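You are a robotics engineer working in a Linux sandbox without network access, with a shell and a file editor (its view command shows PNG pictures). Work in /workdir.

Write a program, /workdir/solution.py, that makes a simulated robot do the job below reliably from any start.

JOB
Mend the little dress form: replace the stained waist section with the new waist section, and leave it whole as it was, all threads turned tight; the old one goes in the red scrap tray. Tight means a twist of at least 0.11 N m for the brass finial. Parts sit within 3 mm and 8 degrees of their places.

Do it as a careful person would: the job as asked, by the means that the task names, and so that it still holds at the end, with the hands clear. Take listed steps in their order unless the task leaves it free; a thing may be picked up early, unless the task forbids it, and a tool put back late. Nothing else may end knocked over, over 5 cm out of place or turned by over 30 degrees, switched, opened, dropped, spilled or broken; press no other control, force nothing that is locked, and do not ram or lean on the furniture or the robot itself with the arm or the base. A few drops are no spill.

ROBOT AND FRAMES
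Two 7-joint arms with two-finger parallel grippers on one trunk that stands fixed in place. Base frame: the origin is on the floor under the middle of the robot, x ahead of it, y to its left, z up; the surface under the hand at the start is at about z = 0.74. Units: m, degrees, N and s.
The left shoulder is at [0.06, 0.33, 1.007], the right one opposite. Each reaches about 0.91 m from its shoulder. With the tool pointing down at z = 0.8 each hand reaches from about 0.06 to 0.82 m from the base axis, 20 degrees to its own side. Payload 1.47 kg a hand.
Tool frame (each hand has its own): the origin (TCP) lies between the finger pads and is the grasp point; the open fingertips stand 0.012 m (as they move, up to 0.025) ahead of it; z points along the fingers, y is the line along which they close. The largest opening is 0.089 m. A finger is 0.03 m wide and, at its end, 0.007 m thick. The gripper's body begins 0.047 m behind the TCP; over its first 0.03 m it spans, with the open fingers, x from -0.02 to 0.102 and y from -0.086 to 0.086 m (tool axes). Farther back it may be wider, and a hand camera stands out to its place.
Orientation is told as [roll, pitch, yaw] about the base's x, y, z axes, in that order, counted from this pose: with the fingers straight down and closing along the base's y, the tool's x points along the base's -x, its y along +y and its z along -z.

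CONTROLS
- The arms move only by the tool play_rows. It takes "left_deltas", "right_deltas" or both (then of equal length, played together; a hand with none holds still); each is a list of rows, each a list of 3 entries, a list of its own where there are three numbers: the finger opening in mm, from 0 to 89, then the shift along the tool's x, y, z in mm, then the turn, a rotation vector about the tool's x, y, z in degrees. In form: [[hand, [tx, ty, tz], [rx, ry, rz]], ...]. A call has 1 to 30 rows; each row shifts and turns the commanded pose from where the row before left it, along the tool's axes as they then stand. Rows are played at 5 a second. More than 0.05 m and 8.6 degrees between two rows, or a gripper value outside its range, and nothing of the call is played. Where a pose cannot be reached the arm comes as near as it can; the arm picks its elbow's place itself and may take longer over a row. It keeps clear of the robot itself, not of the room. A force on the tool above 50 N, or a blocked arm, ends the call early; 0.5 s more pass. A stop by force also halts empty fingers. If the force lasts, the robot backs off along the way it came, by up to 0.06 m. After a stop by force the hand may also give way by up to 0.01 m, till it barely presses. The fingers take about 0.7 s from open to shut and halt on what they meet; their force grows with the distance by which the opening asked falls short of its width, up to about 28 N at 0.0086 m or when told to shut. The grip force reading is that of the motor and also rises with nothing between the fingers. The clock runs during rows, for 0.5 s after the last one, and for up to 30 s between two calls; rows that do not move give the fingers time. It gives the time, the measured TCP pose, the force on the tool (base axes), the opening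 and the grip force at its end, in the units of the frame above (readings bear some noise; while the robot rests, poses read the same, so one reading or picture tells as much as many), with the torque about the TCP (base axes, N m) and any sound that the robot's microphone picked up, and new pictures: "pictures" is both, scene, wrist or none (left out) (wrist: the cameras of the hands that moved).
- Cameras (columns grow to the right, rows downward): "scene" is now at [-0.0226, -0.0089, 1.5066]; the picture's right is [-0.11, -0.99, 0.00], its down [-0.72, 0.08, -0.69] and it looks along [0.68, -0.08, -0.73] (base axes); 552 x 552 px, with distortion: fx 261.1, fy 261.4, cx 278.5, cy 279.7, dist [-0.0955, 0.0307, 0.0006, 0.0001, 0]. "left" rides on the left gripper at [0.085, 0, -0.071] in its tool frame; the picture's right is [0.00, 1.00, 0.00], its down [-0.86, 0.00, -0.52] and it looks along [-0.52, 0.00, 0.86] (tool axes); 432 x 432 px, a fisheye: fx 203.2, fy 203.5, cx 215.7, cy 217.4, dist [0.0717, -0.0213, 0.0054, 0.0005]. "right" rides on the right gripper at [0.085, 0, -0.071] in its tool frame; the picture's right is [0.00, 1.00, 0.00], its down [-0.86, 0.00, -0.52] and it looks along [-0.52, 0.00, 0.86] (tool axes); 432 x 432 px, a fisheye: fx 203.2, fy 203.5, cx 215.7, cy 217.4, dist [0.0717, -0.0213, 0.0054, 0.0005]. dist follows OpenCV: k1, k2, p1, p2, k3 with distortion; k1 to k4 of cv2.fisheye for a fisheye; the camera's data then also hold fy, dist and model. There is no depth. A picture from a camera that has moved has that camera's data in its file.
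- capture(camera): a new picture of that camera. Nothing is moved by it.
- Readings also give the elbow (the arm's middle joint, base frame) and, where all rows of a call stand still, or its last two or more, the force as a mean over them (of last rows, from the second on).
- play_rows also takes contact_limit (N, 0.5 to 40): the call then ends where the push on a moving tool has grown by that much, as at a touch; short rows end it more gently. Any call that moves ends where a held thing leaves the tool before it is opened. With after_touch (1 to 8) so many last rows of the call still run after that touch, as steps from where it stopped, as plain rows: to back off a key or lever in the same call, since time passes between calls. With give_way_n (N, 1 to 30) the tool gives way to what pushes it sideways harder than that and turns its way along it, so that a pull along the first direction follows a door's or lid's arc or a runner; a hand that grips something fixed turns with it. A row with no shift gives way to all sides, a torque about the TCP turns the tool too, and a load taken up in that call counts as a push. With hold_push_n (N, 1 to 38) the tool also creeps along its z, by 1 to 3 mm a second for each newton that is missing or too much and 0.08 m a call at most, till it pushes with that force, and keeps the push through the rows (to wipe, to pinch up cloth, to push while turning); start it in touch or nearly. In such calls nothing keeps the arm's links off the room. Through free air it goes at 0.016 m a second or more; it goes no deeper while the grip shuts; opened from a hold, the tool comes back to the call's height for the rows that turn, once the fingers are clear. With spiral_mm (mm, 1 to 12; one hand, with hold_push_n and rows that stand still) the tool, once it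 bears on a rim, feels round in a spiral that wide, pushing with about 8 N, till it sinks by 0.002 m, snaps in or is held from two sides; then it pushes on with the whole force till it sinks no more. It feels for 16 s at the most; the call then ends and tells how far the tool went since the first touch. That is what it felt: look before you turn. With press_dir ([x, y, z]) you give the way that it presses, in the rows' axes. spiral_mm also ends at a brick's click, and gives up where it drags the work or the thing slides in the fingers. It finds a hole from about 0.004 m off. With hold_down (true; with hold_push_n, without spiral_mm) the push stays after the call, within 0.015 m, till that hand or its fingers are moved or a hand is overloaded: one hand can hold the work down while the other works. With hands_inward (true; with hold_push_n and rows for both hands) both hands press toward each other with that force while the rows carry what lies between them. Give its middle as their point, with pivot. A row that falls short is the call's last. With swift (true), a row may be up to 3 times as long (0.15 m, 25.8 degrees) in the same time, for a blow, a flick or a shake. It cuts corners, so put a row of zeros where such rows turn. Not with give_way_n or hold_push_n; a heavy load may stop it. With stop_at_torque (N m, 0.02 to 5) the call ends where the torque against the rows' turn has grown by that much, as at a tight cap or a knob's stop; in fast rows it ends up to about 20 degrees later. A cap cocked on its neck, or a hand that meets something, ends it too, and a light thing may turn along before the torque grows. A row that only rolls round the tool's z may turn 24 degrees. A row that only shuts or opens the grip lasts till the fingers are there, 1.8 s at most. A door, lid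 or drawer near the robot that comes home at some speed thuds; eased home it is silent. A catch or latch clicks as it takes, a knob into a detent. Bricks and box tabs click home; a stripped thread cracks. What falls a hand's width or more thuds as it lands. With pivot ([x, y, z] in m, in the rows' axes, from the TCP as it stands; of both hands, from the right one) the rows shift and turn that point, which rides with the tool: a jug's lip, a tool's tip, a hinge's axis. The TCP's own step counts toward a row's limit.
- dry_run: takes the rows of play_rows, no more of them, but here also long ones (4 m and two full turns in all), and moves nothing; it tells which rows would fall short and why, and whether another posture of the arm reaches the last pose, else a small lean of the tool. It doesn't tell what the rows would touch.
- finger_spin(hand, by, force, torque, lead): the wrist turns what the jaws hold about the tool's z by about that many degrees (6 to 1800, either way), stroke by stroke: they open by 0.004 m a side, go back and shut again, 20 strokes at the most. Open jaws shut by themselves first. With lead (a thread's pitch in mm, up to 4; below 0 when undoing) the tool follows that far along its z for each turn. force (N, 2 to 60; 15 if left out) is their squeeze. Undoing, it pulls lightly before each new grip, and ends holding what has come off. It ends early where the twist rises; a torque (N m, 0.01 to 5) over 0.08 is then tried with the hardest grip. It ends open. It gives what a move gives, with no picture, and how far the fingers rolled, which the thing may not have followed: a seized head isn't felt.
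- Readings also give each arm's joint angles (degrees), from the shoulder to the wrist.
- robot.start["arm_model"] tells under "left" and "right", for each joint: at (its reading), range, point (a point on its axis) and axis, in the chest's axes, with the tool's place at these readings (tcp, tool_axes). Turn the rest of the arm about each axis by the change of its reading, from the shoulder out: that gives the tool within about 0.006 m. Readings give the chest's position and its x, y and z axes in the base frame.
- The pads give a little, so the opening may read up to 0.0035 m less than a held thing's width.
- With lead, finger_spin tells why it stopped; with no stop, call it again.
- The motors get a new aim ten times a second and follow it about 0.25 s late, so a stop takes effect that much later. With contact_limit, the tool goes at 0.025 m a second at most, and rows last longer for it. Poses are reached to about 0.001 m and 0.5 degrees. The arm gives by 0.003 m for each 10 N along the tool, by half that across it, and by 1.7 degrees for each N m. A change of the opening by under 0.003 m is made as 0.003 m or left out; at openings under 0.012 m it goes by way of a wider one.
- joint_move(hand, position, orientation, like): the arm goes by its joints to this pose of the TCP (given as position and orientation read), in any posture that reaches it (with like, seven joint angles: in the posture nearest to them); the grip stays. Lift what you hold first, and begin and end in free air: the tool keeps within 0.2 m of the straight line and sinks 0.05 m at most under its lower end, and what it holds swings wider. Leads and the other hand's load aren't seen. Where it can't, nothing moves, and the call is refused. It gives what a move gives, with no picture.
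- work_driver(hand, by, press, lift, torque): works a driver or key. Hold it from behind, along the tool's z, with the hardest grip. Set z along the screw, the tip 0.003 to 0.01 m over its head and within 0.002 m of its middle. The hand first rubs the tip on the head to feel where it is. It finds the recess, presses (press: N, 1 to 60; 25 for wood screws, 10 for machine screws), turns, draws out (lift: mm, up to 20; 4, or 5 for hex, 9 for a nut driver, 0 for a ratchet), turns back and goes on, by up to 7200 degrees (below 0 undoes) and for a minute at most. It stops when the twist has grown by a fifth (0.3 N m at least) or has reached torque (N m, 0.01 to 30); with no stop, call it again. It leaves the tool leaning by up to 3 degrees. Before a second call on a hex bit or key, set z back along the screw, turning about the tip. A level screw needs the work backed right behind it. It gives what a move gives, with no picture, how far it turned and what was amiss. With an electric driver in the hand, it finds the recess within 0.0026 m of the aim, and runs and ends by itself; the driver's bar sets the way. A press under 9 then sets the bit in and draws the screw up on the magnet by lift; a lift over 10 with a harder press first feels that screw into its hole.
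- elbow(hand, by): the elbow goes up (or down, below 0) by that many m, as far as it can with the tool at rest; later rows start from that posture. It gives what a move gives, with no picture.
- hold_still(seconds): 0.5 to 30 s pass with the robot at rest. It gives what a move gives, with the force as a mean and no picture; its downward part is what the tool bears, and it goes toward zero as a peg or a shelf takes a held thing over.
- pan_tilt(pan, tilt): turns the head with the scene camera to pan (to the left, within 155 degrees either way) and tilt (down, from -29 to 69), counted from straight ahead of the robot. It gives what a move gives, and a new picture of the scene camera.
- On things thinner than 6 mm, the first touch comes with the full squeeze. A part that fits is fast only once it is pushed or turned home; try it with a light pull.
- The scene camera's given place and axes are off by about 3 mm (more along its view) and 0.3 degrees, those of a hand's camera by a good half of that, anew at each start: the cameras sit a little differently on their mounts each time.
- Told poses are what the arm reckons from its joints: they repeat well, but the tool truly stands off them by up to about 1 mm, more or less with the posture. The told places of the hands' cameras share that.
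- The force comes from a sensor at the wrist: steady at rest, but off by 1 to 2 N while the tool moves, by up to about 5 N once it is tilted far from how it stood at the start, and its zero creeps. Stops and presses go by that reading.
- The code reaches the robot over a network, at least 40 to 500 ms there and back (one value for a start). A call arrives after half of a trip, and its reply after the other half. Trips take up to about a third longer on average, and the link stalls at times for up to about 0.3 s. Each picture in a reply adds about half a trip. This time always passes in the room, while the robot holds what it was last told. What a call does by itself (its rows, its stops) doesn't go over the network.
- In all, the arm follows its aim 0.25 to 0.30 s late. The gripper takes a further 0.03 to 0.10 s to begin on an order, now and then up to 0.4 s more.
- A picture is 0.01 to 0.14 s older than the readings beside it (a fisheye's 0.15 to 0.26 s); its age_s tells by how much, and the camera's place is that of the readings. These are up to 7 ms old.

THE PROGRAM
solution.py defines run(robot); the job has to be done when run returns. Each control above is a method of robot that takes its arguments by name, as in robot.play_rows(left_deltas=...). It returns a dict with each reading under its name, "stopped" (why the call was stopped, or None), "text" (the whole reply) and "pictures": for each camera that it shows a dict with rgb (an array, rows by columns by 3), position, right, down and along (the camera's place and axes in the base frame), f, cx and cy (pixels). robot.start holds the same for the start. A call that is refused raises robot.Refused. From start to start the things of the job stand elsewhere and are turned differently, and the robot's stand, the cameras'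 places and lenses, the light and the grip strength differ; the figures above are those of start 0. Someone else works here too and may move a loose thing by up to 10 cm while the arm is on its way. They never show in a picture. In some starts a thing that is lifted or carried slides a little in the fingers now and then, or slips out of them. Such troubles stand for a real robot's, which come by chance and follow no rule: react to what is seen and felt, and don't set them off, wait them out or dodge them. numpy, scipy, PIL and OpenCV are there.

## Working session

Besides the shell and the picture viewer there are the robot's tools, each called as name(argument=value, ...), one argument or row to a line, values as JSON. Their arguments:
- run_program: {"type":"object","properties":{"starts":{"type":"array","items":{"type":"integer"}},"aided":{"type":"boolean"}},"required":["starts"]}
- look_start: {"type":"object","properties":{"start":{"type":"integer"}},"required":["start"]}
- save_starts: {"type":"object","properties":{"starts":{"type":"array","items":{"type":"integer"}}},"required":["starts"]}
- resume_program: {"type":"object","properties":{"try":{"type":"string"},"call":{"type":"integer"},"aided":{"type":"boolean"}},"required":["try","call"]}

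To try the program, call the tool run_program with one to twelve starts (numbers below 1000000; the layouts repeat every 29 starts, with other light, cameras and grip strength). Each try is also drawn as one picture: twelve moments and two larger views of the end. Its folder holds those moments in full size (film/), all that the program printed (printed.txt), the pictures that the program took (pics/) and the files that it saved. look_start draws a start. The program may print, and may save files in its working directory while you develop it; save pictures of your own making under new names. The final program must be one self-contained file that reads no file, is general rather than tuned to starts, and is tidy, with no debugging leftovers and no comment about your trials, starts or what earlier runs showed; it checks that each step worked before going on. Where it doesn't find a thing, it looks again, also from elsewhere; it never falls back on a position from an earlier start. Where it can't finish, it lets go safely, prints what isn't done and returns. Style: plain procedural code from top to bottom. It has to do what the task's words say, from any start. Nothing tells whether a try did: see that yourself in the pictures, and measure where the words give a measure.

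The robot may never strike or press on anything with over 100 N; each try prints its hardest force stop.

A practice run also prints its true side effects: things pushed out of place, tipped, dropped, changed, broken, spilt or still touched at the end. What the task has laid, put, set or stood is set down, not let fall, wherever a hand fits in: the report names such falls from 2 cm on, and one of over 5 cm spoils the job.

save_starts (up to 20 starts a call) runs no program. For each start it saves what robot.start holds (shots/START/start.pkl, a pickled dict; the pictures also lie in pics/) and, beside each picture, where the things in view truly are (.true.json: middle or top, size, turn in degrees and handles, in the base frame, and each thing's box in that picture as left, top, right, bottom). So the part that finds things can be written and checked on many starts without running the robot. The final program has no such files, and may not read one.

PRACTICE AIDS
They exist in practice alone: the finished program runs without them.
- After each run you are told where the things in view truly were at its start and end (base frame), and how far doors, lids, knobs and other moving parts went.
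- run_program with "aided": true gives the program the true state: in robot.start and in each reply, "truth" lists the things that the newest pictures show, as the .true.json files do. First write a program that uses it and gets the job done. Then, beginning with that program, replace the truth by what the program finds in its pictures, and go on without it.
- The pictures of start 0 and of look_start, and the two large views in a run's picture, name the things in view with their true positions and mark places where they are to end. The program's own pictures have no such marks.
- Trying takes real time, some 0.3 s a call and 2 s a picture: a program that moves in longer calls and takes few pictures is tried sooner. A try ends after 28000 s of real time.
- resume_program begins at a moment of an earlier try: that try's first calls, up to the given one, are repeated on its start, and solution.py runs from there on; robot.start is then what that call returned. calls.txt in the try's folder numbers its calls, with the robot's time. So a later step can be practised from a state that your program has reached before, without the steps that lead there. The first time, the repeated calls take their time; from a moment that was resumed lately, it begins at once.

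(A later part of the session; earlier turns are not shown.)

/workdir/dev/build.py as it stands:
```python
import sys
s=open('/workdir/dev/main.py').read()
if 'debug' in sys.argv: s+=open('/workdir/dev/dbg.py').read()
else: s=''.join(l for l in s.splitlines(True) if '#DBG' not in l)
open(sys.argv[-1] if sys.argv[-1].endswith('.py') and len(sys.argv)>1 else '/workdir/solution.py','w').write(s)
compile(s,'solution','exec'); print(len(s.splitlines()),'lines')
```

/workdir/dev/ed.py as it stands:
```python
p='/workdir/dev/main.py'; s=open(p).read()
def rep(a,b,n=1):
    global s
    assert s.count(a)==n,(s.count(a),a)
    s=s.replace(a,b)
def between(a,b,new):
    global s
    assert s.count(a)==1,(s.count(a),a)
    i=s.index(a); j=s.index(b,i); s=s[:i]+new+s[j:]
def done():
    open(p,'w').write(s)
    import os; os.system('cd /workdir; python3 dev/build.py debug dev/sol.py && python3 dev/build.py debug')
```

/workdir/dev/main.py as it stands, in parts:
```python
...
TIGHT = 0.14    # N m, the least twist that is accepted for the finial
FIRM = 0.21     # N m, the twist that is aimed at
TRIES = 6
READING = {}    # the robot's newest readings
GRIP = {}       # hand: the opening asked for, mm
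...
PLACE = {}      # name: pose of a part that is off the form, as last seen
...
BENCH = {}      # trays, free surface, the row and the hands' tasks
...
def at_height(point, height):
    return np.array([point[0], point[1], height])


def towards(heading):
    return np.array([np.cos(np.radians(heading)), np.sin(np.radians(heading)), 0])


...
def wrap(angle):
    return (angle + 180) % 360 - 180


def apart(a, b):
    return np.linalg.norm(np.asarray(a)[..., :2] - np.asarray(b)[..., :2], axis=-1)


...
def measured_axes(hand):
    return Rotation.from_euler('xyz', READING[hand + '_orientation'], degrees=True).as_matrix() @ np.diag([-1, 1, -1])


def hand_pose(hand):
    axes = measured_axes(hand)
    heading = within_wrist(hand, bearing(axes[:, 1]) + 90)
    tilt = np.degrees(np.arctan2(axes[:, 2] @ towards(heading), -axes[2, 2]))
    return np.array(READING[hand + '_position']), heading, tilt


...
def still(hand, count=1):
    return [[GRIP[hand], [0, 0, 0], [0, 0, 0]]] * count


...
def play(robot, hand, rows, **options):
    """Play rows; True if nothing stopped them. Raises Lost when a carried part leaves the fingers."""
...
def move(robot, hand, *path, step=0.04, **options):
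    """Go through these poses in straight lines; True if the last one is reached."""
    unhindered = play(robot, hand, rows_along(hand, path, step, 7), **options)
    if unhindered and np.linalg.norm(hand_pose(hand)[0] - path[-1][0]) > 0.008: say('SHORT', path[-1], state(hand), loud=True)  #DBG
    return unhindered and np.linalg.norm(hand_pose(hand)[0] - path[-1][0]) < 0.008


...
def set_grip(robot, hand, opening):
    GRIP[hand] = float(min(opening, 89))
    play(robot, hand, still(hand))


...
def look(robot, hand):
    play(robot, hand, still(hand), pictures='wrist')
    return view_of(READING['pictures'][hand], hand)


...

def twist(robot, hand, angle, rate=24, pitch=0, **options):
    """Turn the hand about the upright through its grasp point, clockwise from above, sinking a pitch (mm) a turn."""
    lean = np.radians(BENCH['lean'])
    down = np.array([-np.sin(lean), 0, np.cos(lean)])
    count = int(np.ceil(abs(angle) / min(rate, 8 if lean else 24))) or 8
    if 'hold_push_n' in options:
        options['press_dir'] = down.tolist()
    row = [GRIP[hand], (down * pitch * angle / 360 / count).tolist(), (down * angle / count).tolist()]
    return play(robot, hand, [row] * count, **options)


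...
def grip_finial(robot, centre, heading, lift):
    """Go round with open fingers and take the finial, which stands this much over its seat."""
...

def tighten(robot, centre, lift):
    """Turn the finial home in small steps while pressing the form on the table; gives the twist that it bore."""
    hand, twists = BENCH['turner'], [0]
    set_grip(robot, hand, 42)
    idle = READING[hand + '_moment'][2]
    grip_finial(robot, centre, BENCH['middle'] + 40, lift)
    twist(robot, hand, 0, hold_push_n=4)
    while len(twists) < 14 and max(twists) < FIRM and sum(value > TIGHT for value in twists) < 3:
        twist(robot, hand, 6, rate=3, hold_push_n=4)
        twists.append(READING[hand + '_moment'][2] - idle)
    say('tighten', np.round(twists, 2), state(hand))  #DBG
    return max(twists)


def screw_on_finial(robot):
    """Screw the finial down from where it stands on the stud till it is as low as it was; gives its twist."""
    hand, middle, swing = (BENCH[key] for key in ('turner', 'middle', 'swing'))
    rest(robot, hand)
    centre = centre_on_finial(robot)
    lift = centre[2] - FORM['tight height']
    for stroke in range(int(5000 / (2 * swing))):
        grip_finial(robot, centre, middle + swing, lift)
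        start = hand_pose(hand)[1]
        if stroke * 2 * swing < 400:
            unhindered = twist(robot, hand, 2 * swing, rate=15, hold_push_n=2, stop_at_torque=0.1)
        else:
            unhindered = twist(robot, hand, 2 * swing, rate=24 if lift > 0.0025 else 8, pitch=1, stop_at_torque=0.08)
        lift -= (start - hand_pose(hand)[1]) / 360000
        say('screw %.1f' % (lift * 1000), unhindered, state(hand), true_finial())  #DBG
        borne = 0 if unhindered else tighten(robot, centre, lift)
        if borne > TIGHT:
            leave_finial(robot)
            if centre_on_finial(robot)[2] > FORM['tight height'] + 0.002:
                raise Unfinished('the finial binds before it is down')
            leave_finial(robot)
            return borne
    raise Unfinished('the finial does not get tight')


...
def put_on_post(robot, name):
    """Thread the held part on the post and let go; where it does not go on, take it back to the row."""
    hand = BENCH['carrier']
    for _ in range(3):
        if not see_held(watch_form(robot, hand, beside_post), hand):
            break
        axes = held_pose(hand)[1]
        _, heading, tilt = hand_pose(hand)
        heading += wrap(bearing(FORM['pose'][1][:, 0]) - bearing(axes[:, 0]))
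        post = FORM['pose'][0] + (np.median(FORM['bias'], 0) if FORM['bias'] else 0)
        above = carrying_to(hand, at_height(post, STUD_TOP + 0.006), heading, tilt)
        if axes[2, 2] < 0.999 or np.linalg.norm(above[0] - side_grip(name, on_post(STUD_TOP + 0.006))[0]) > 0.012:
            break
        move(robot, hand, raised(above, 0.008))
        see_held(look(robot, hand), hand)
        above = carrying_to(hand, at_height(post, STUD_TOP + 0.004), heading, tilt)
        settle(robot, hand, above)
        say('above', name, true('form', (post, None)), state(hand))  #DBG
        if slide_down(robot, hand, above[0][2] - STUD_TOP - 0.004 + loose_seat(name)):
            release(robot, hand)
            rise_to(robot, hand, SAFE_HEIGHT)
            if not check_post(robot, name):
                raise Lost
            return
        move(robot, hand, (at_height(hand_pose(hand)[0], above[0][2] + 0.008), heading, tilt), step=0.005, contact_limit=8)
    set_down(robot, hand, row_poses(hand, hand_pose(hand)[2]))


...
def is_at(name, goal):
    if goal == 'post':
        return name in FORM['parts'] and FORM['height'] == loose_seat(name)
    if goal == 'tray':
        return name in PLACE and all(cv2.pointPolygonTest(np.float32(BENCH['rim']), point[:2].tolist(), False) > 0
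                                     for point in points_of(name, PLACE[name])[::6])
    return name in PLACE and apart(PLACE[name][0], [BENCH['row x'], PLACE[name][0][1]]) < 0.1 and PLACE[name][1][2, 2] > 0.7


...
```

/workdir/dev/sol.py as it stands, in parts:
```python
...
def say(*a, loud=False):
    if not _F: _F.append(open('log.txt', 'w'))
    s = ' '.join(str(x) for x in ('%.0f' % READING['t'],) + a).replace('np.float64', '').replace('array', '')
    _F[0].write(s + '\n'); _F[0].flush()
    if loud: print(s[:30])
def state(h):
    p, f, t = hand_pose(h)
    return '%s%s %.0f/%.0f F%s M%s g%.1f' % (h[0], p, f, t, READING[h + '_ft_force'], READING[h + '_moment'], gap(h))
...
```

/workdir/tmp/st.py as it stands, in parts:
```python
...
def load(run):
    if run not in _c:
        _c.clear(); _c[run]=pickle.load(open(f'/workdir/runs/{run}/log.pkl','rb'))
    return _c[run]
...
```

resume_program(
  try="040_start37",
  call=94,
  aided=true,
)

```text
start 37: the program ran to its end; ended at 227 s after 50 calls; force stops 0; side effects: none; picture: runs/045_start37/film.png
truly, at the start (base frame, m): dress form foot middle [0.513, 0.011, 0.86], turned -75.0 degrees; seat section middle [0.515, 0.011, 0.806], turned -75.0 degrees; hip section middle [0.515, 0.011, 0.828], turned -75.0 degrees; new waist section middle [0.574, 0.205, 0.755], turned -102.0 degrees; rib section middle [0.511, 0.01, 0.872], turned -75.0 degrees; bust section middle [0.509, 0.009, 0.894], turned -75.0 degrees; chest section middle [0.51, 0.01, 0.916], turned -75.0 degrees; shoulder section middle [0.514, 0.011, 0.938], turned -75.0 degrees; neck block middle [0.513, 0.011, 0.959], turned -75.0 degrees; brass finial middle [0.513, 0.011, 0.986], turned -75.0 degrees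; stained waist section middle [0.513, 0.011, 0.85], turned -75.0 degrees; red scrap tray top [0.501, -0.17, 0.744], turned -94.0 degrees; red scrap tray middle [0.501, -0.17, 0.752], turned -94.0 degrees
truly, at the end (base frame, m): dress form foot middle [0.513, 0.011, 0.86], turned -75.0 degrees; seat section middle [0.515, 0.011, 0.806], turned -75.0 degrees; hip section middle [0.515, 0.011, 0.828], turned -75.0 degrees; new waist section middle [0.574, 0.205, 0.755], turned -102.0 degrees; rib section middle [0.51, 0.01, 0.872], turned -75.0 degrees; bust section middle [0.508, 0.009, 0.894], turned -75.0 degrees; chest section middle [0.509, 0.01, 0.916], turned -75.0 degrees; shoulder section middle [0.514, 0.011, 0.938], turned -75.0 degrees; neck block middle [0.513, 0.011, 0.959], turned -75.0 degrees; brass finial middle [0.34, -0.385, 0.757], turned 62.0 degrees; stained waist section middle [0.513, 0.011, 0.85], turned -75.0 degrees; red scrap tray top [0.501, -0.17, 0.744], turned -94.0 degrees; red scrap tray middle [0.501, -0.17, 0.752], turned -94.0 degrees; folded blue t-shirt middle [0.705, -0.369, 0.771], turned -89.0 degrees; folded blue t-shirt middle [0.715, -0.365, 0.75], turned -91.0 degrees
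175 EASE
[ 0.3406 -0.3844  0.74  ] yaw -88 up 1.00 | err [0.6 0.6 0. ] true yaw 62.0 tilt 0
```

```bash
cd /workdir && cat > dev/x7.py <<'EOF'

PUSH = 0
def go(robot):
    hand, middle, swing = (BENCH[key] for key in ('turner', 'middle', 'swing'))
    centre = hand_pose(hand)[0].copy(); lift = 0.0006
    def rel(tag):
        m = READING[hand + '_moment'][2]
        look(robot, hand)
        t, f = _TRUTH['brass finial'], _TRUTH['dress form foot']
        return '%s h%.0f %.0f/%.0f (%.0f,%.0f) %.2f' % (tag, hand_pose(hand)[1], wrap(t['yaw'] - f['yaw']), f['yaw'], f['centre'][0]*1000, f['centre'][1]*1000, m)
    print(rel('start'))
    for k in range(4):
        grip_finial(robot, centre, middle + swing, lift)
        start = hand_pose(hand)[1]
        ok = twist(robot, hand, 2 * swing, rate=8, stop_at_torque=0.08, **({'hold_push_n': PUSH} if PUSH else {'pitch': 1}))
        lift -= (start - hand_pose(hand)[1]) / 360000
        print(rel(ok))
        if not ok: break
    set_grip(robot, hand, 42)
    idle = READING[hand + '_moment'][2]
    grip_finial(robot, centre, middle + 40, lift)
    twist(robot, hand, 0, hold_push_n=4)
    out = [rel('grip')]
    for k in range(10):
        twist(robot, hand, 6, rate=3, hold_push_n=4)
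        v = READING[hand + '_moment'][2] - idle
        out.append(rel(''))
        if v > 0.21: break
    print(round(idle, 2), ' |'.join(out))
EOF
python3 dev/res.py dev/x7.py 040_start48:781
```

```text
040_start48 t 781.2 call ['463', '781.2', 's', 'play_rows']
```

resume_program(
  try="040_start48",
  call=463,
  aided=true,
)

```text
start 48: the program ran to its end; ended at 820 s after 26 calls; force stops 0; side effects: form finial is still touched; picture: runs/046_start48/film.png
truly, at the start (base frame, m): dress form foot middle [0.661, 0.148, 0.86], turned -103.0 degrees; seat section middle [0.663, 0.148, 0.806], turned -103.0 degrees; hip section middle [0.663, 0.148, 0.828], turned -103.0 degrees; new waist section middle [0.652, 0.34, 0.755], turned -58.0 degrees; rib section middle [0.658, 0.149, 0.872], turned -103.0 degrees; bust section middle [0.656, 0.149, 0.894], turned -103.0 degrees; chest section middle [0.658, 0.149, 0.916], turned -103.0 degrees; shoulder section middle [0.662, 0.148, 0.938], turned -103.0 degrees; neck block middle [0.661, 0.148, 0.959], turned -103.0 degrees; brass finial middle [0.661, 0.148, 0.986], turned -103.0 degrees; stained waist section middle [0.661, 0.148, 0.85], turned -103.0 degrees; red scrap tray top [0.65, -0.015, 0.744], turned -90.0 degrees
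truly, at the end (base frame, m): dress form foot middle [0.662, 0.148, 0.86], turned -105.0 degrees; seat section middle [0.664, 0.148, 0.806], turned -105.0 degrees; hip section middle [0.664, 0.148, 0.828], turned -105.0 degrees; new waist section middle [0.662, 0.148, 0.85], turned -104.0 degrees; rib section middle [0.66, 0.149, 0.872], turned -103.0 degrees; bust section middle [0.658, 0.149, 0.894], turned -103.0 degrees; chest section middle [0.659, 0.149, 0.916], turned -103.0 degrees; shoulder section middle [0.663, 0.148, 0.938], turned -103.0 degrees; neck block middle [0.662, 0.149, 0.959], turned -105.0 degrees; brass finial middle [0.662, 0.148, 0.986], turned -88.0 degrees; stained waist section middle [0.643, -0.021, 0.755], turned -94.0 degrees; red scrap tray top [0.651, -0.014, 0.744], turned -90.0 degrees; red scrap tray middle [0.651, -0.014, 0.752], turned -90.0 degrees; green spares tray middle [0.652, 0.34, 0.746], turned -58.0 degrees
start h-137 -80/-104 (661,148) -0.01
True h-137 41/-105 (662,148) 0.04
False h99 32/-105 (662,148) -0.11
0.0 grip h23 32/-105 (662,148) 0.03 | h17 26/-105 (662,148) 0.15 | h11 20/-105 (662,148) 0.19 | h5 17/-105 (662,148) 0.22
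```

```bash
cd /workdir; grep -E ' centre ' runs/040_start48/log.txt runs/040_start32/log.txt runs/035_start35/log.txt; grep -E ' screw' runs/040_start32/log.txt | tail -1;  grep -E ' screw' runs/035_start35/log.txt | tail -1; cd tmp; python3 - <<'EOF'
from st import *
for run,a,b in (('040_start48',800,820),('040_start32',765,786)):
    D=load(run)
    for e in D['log']:
        t=e['now']['t']
        if a<=t<=b:
            S.READING.update(e['now']); print(t,S.state('left'),e['now']['left_joint angles'][4:])
EOF
```

```text
runs/040_start48/log.txt:41 centre [0.6612 0.148  0.0039 0.0016] 
runs/040_start48/log.txt:689 centre [0.6612 0.148  0.0042 0.0017] 
runs/040_start48/log.txt:838 centre [0.6546 0.149  0.0038 0.0015] 
runs/040_start32/log.txt:35 centre [ 0.5003  0.0882  0.0017 -0.0018] 
runs/040_start32/log.txt:664 centre [ 0.5009  0.0882  0.0021 -0.0002] 
runs/040_start32/log.txt:803 centre [ 0.4997  0.0868  0.002  -0.0002] 
runs/035_start35/log.txt:38 centre [ 0.6335  0.1749  0.0024 -0.0003] 
runs/035_start35/log.txt:723 centre [ 0.6316  0.1762  0.0025 -0.0003] 
runs/035_start35/log.txt:865 centre [ 0.6314  0.1772  0.0021 -0.0005] 
766 screw 0.7 False l[0.5022 0.0882 0.9975] 88/-0 F[2.2, -1.3, 0.0] M[0.01, 0.08, -0.04] g27.3 
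830 screw -0.5 False l[0.6308 0.1766 0.9968] -135/-0 F[-0.2, 0.7, -0.5] M[-0.02, -0.01, -0.07] g27.6 
800.3 l[0.6609 0.1478 0.9984] 97/0 F[-0.9, -0.1, 1.2] M[0.0, 0.03, -0.1] g27.6 [7.7, 80.8, 109.6]
801.4 l[0.6609 0.1478 0.9985] 97/0 F[0.1, -0.5, 1.0] M[0.06, 0.01, 0.0] g42.0 [7.7, 80.8, 109.6]
802.3 l[0.6608 0.1478 0.9984] 97/0 F[0.1, -0.5, 1.0] M[0.05, 0.02, 0.0] g42.0 [7.7, 80.8, 109.6]
803.8 l[0.6603 0.1468 0.9988] 23/0 F[0.2, -0.8, 1.1] M[0.1, 0.02, 0.01] g42.0 [1.0, 80.2, 39.3]
804.7 l[0.6621 0.1486 0.9974] 23/-0 F[-0.3, -0.8, 0.5] M[0.11, -0.03, 0.0] g42.0 [1.4, 80.6, 39.1]
805.6 l[0.6608 0.1474 0.9976] 23/-0 F[0.4, -1.0, 1.0] M[0.13, 0.06, 0.0] g42.0 [1.4, 80.5, 38.8]
806.5 l[0.6614 0.1483 0.9977] 23/0 F[0.1, -0.7, 0.9] M[0.1, 0.01, 0.0] g42.0 [1.0, 80.2, 39.3]
807.8 l[0.6619 0.1475 0.9979] 23/0 F[1.4, -2.8, 1.3] M[0.08, 0.01, 0.0] g27.9 [1.1, 80.1, 39.3]
810.1 l[0.6616 0.148  0.998 ] 23/0 F[1.9, -3.1, 4.5] M[0.07, 0.04, 0.02] g27.9 [1.1, 79.7, 39.3]
811.2 l[0.6613 0.1483 0.9982] 17/0 F[1.5, -2.7, 3.9] M[0.12, 0.04, 0.14] g27.9 [0.9, 79.6, 33.6]
812.3 l[0.6606 0.1475 0.9978] 11/0 F[-1.6, -3.9, 4.3] M[0.07, 0.07, 0.09] g27.9 [0.2, 80.2, 27.7]
813.5 l[0.6611 0.1476 0.9977] 5/-0 F[-1.6, -3.4, 4.5] M[0.01, 0.1, 0.16] g27.9 [-0.1, 80.3, 22.2]
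814.6 l[0.661  0.1474 0.9975] -1/0 F[-0.7, -3.2, 4.3] M[0.07, 0.0, 0.13] g27.9 [-0.5, 79.8, 16.3]
815.7 l[0.6609 0.1476 0.9974] -7/0 F[0.2, -3.5, 3.8] M[0.05, 0.03, 0.06] g27.6 [-1.2, 79.6, 10.4]
816.8 l[0.6607 0.1476 0.9972] -13/0 F[0.2, -3.4, 3.0] M[0.02, 0.0, 0.09] g26.7 [-1.7, 79.8, 4.6]
817.9 l[0.6603 0.1481 0.9973] -19/0 F[-2.8, -2.8, 4.8] M[-0.08, 0.25, 0.1] g27.3 [-2.1, 80.0, -1.1]
819.0 l[0.6598 0.1479 0.9973] -25/0 F[-2.6, -3.0, 3.7] M[-0.07, 0.14, 0.27] g27.3 [-2.7, 79.9, -6.5]
765.0 l[0.5018 0.0888 0.9978] 91/0 F[3.1, 1.1, 0.0] M[-0.05, 0.07, 0.0] g27.7 [58.8, 96.9, 80.2]
766.0 l[0.5022 0.0882 0.9975] 88/-0 F[2.2, -1.3, 0.0] M[0.01, 0.08, -0.04] g27.3 [58.1, 96.1, 77.2]
767.0 l[0.5019 0.0887 0.9973] 88/0 F[0.5, 0.3, 0.0] M[-0.04, 0.09, -0.01] g41.7 [58.0, 96.2, 77.5]
767.9 l[0.5019 0.0886 0.9973] 88/0 F[0.4, 0.6, -0.2] M[-0.08, 0.07, -0.01] g41.7 [58.1, 96.2, 77.5]
769.3 l[0.5017 0.0883 0.9973] 11/1 F[0.9, 0.3, 0.3] M[-0.05, 0.15, -0.02] g41.7 [48.0, 86.9, 6.3]
770.1 l[0.5011 0.0882 0.9986] 11/-0 F[0.3, 0.4, 0.0] M[-0.06, 0.06, -0.01] g41.7 [47.6, 87.8, 6.5]
771.0 l[0.5009 0.088  0.9972] 12/0 F[0.6, 0.3, 0.1] M[-0.03, 0.1, 0.0] g41.7 [47.7, 87.5, 6.8]
771.8 l[0.5006 0.0881 0.9982] 12/0 F[0.5, 0.3, 0.0] M[-0.04, 0.08, -0.01] g41.7 [47.7, 87.5, 6.8]
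773.1 l[0.5012 0.087  0.9985] 11/0 F[2.0, -2.1, 0.3] M[-0.03, 0.08, 0.0] g27.7 [47.7, 87.5, 6.8]
775.3 l[0.5013 0.0871 0.9984] 11/0 F[1.8, -3.5, 4.8] M[-0.02, 0.1, -0.01] g27.7 [47.8, 87.3, 6.7]
776.4 l[0.5007 0.0869 0.9983] 5/0 F[-0.6, -2.2, 3.6] M[-0.06, 0.08, 0.1] g27.7 [46.6, 86.2, 1.4]
777.4 l[0.5009 0.0874 0.9984] -0/0 F[0.3, -2.5, 3.5] M[-0.07, 0.15, 0.13] g27.7 [45.5, 85.4, -3.7]
778.4 l[0.5011 0.0877 0.9984] -6/0 F[-0.4, -2.3, 3.4] M[-0.05, 0.12, 0.18] g27.7 [44.4, 84.5, -8.9]
779.5 l[0.5008 0.0869 0.9976] -12/0 F[1.2, -3.0, 3.2] M[-0.14, 0.15, 0.11] g28.1 [43.1, 83.9, -14.0]
780.5 l[0.5016 0.087  0.9976] -19/0 F[-0.8, -2.2, 3.9] M[-0.07, 0.13, 0.09] g28.1 [41.9, 82.8, -19.6]
781.5 l[0.5013 0.0874 0.9973] -25/0 F[0.7, -2.8, 2.5] M[0.0, 0.08, 0.01] g27.7 [40.6, 81.8, -24.9]
782.6 l[0.5008 0.0866 0.9967] -31/-0 F[-0.6, -2.7, 3.6] M[-0.12, 0.13, 0.11] g27.7 [39.2, 81.1, -29.7]
783.6 l[0.5008 0.0869 0.9967] -37/0 F[-2.1, -2.2, 5.4] M[-0.09, 0.05, 0.04] g27.7 [37.9, 80.0, -34.9]
784.7 l[0.501  0.0871 0.9969] -42/-0 F[-0.1, -2.8, 3.7] M[-0.07, 0.13, 0.27] g27.7 [36.4, 79.6, -39.5]
```

```bash
cd /workdir && cat > dev/p3.py <<'EOF'
import ed
from ed import *
rep('''def twist(robot, hand, angle, rate=24, pitch=0, **options):
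    """Turn the hand about the upright through its grasp point, clockwise from above, sinking a pitch (mm) a turn."""
''','''def twist(robot, hand, angle, rate=24, pitch=0, shift=(0, 0, 0), **options):
    """Turn the hand about the upright through its grasp point, clockwise from above, sinking a pitch (mm) a turn."""
''')
rep('''    row = [GRIP[hand], (down * pitch * angle / 360 / count).tolist(), (down * angle / count).tolist()]
    return play(robot, hand, [row] * count, **options)
''','''    way = down * pitch * angle / 360 + measured_axes(hand).T @ shift * 1000
    return play(robot, hand, [[GRIP[hand], (way / count).tolist(), (down * angle / count).tolist()]] * count, **options)
''')
done()
EOF
cd dev && python3 p3.py && cd .. && cat > dev/x8.py <<'EOF'

def go(robot):
    hand, middle, swing = (BENCH[key] for key in ('turner', 'middle', 'swing'))
    def truth():
        look(robot, hand)
        t, f = _TRUTH['brass finial'], _TRUTH['dress form foot']
        return wrap(t['yaw'] - f['yaw']), f['yaw'], np.array(t['centre'])
    for push, gain in ((4, 0), (8, 0), (4, 0.0003), (8, 0.0003)):
        out = []
        for a in (0, 90, 180, 270):
            set_grip(robot, hand, 42)
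            r, f0, c = truth()
            if r < 30:
                grip_finial(robot, c, middle, 0)
                twist(robot, hand, 0, hold_push_n=8)
                twist(robot, hand, r - 34, rate=3, hold_push_n=8)
                set_grip(robot, hand, 42)
                r, f0, c = truth()
            twist(robot, hand, hand_pose(hand)[1] - middle - 40)
            play(robot, hand, still(hand, 2))
            idle, f_idle = READING[hand + '_moment'][2], np.array(READING[hand + '_ft_force'])
            grip_finial(robot, c + 0.0015 * towards(a), middle + 40, 0)
            side = lambda: gain * (np.array(READING[hand + '_ft_force']) - f_idle) * [1, 1, 0]
            twist(robot, hand, 0, shift=side(), hold_push_n=push)
            twists = [0]
            while len(twists) < 14 and max(twists) < FIRM and sum(value > TIGHT for value in twists) < 3:
                twist(robot, hand, 6, rate=3, shift=side(), hold_push_n=push)
                twists.append(READING[hand + '_moment'][2] - idle)
            set_grip(robot, hand, 42)
            r1, f1, c1 = truth()
            out.append('%.0f>%.0f form %.0f n%d max %.2f' % (r, r1, f1 - f0, len(twists) - 1, max(twists)))
        print(push, gain, ' | '.join(out))
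EOF
python3 dev/res.py dev/x8.py 040_start48:800.3
```

```text
1385 lines
1385 lines
040_start48 t 800.3 call ['472', '800.3', 's', 'play_rows']
```

resume_program(
  try="040_start48",
  call=472,
  aided=true,
)

```text
start 48: the program ran to its end; ended at 1269 s after 390 calls; force stops 0; side effects: none; picture: runs/047_start48/film.png
truly, at the start (base frame, m): dress form foot middle [0.661, 0.148, 0.86], turned -103.0 degrees; seat section middle [0.663, 0.148, 0.806], turned -103.0 degrees; hip section middle [0.663, 0.148, 0.828], turned -103.0 degrees; new waist section middle [0.652, 0.34, 0.755], turned -58.0 degrees; rib section middle [0.658, 0.149, 0.872], turned -103.0 degrees; bust section middle [0.656, 0.149, 0.894], turned -103.0 degrees; chest section middle [0.658, 0.149, 0.916], turned -103.0 degrees; shoulder section middle [0.662, 0.148, 0.938], turned -103.0 degrees; neck block middle [0.661, 0.148, 0.959], turned -103.0 degrees; brass finial middle [0.661, 0.148, 0.986], turned -103.0 degrees; stained waist section middle [0.661, 0.148, 0.85], turned -103.0 degrees; red scrap tray top [0.65, -0.015, 0.744], turned -90.0 degrees
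truly, at the end (base frame, m): dress form foot middle [0.662, 0.145, 0.86], turned -109.0 degrees; seat section middle [0.664, 0.145, 0.806], turned -110.0 degrees; hip section middle [0.664, 0.145, 0.828], turned -109.0 degrees; new waist section middle [0.662, 0.145, 0.85], turned -108.0 degrees; rib section middle [0.659, 0.146, 0.872], turned -108.0 degrees; bust section middle [0.658, 0.147, 0.894], turned -107.0 degrees; chest section middle [0.659, 0.146, 0.916], turned -107.0 degrees; shoulder section middle [0.663, 0.145, 0.938], turned -108.0 degrees; neck block middle [0.662, 0.146, 0.959], turned -110.0 degrees; brass finial middle [0.662, 0.145, 0.986], turned -91.0 degrees; stained waist section middle [0.643, -0.021, 0.755], turned -94.0 degrees; red scrap tray top [0.651, -0.014, 0.744], turned -90.0 degrees; red scrap tray middle [0.651, -0.014, 0.752], turned -90.0 degrees; green spares tray middle [0.652, 0.34, 0.746], turned -58.0 degrees
4 0 36>16 form 0 n7 max 0.26 | 34>18 form 0 n3 max 0.21 | 33>18 form 0 n4 max 0.20 | 32>19 form -2 n3 max 0.21
8 0 33>13 form 0 n8 max 0.30 | 13>13 form 0 n2 max 0.26 | 15>14 form 0 n2 max 0.30 | 33>22 form 0 n2 max 0.21
4 0.0003 31>19 form 0 n2 max 0.22 | 34>22 form 0 n2 max 0.22 | 31>19 form 0 n2 max 0.22 | 34>22 form 0 n2 max 0.21
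8 0.0003 31>19 form 0 n2 max 0.22 | 33>18 form 0 n7 max 0.25 | 34>17 form 0 n7 max 0.22 | 34>18 form 0 n7 max 0.25
```

```bash
cd /workdir && cat > dev/p4.py <<'EOF'
import ed
from ed import *
between('def tighten(', 'def screw_on_finial(', '''def tighten(robot, centre, lift):
    """Turn the finial home in small steps, pressing the form on the table and yielding sideways; gives its twist."""
    hand, heading, twists = BENCH['turner'], BENCH['middle'] + 40, []
    set_grip(robot, hand, 42)
    twist(robot, hand, hand_pose(hand)[1] - heading)
    play(robot, hand, still(hand, 2))
    idle_force, idle_twist = np.array(READING[hand + '_ft_force']), READING[hand + '_moment'][2]
    grip_finial(robot, centre, heading, lift)
    for angle in [0] + [6] * 13:
        strain = at_height(READING[hand + '_ft_force'] - idle_force, 0)
        twist(robot, hand, angle, rate=3, shift=0.0003 * strain, hold_push_n=5)
        twists.append(READING[hand + '_moment'][2] - idle_twist)
        if twists[-1] > FIRM or sum(value > TIGHT for value in twists) == 3:
            break
    say('tighten', np.round(twists, 2), state(hand))  #DBG
    return max(twists)


''')
rep("FIRM = 0.21     # N m, the twist that is aimed at","FIRM = 0.25     # N m, the twist at which tightening ends at the latest")
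rep('''    return name in PLACE and apart(PLACE[name][0], [BENCH['row x'], PLACE[name][0][1]]) < 0.1 and PLACE[name][1][2, 2] > 0.7
''','''    return name in PLACE and abs(PLACE[name][0][0] - BENCH['row x']) < 0.1 and PLACE[name][1][2, 2] > 0.7
''')
rep('''        move(robot, hand, (at_height(hand_pose(hand)[0], above[0][2] + 0.008), heading, tilt), step=0.005, contact_limit=8)
''','''        clear = at_height(hand_pose(hand)[0], above[0][2] + 0.008), heading, tilt
        move(robot, hand, clear, step=0.005, contact_limit=8)
''')
done()
EOF
cd dev && python3 p4.py && cd .. && python3 dev/build.py tmp/clean.py && awk 'length>120 {print FILENAME": "FNR": "length}' tmp/clean.py; python3 -m pyflakes tmp/clean.py 2>&1 | head; python3 dev/build.py debug
```

```text
1390 lines
1390 lines
1310 lines
tmp/clean.py: 836: 122
python3.13: No module named pyflakes
1390 lines
```

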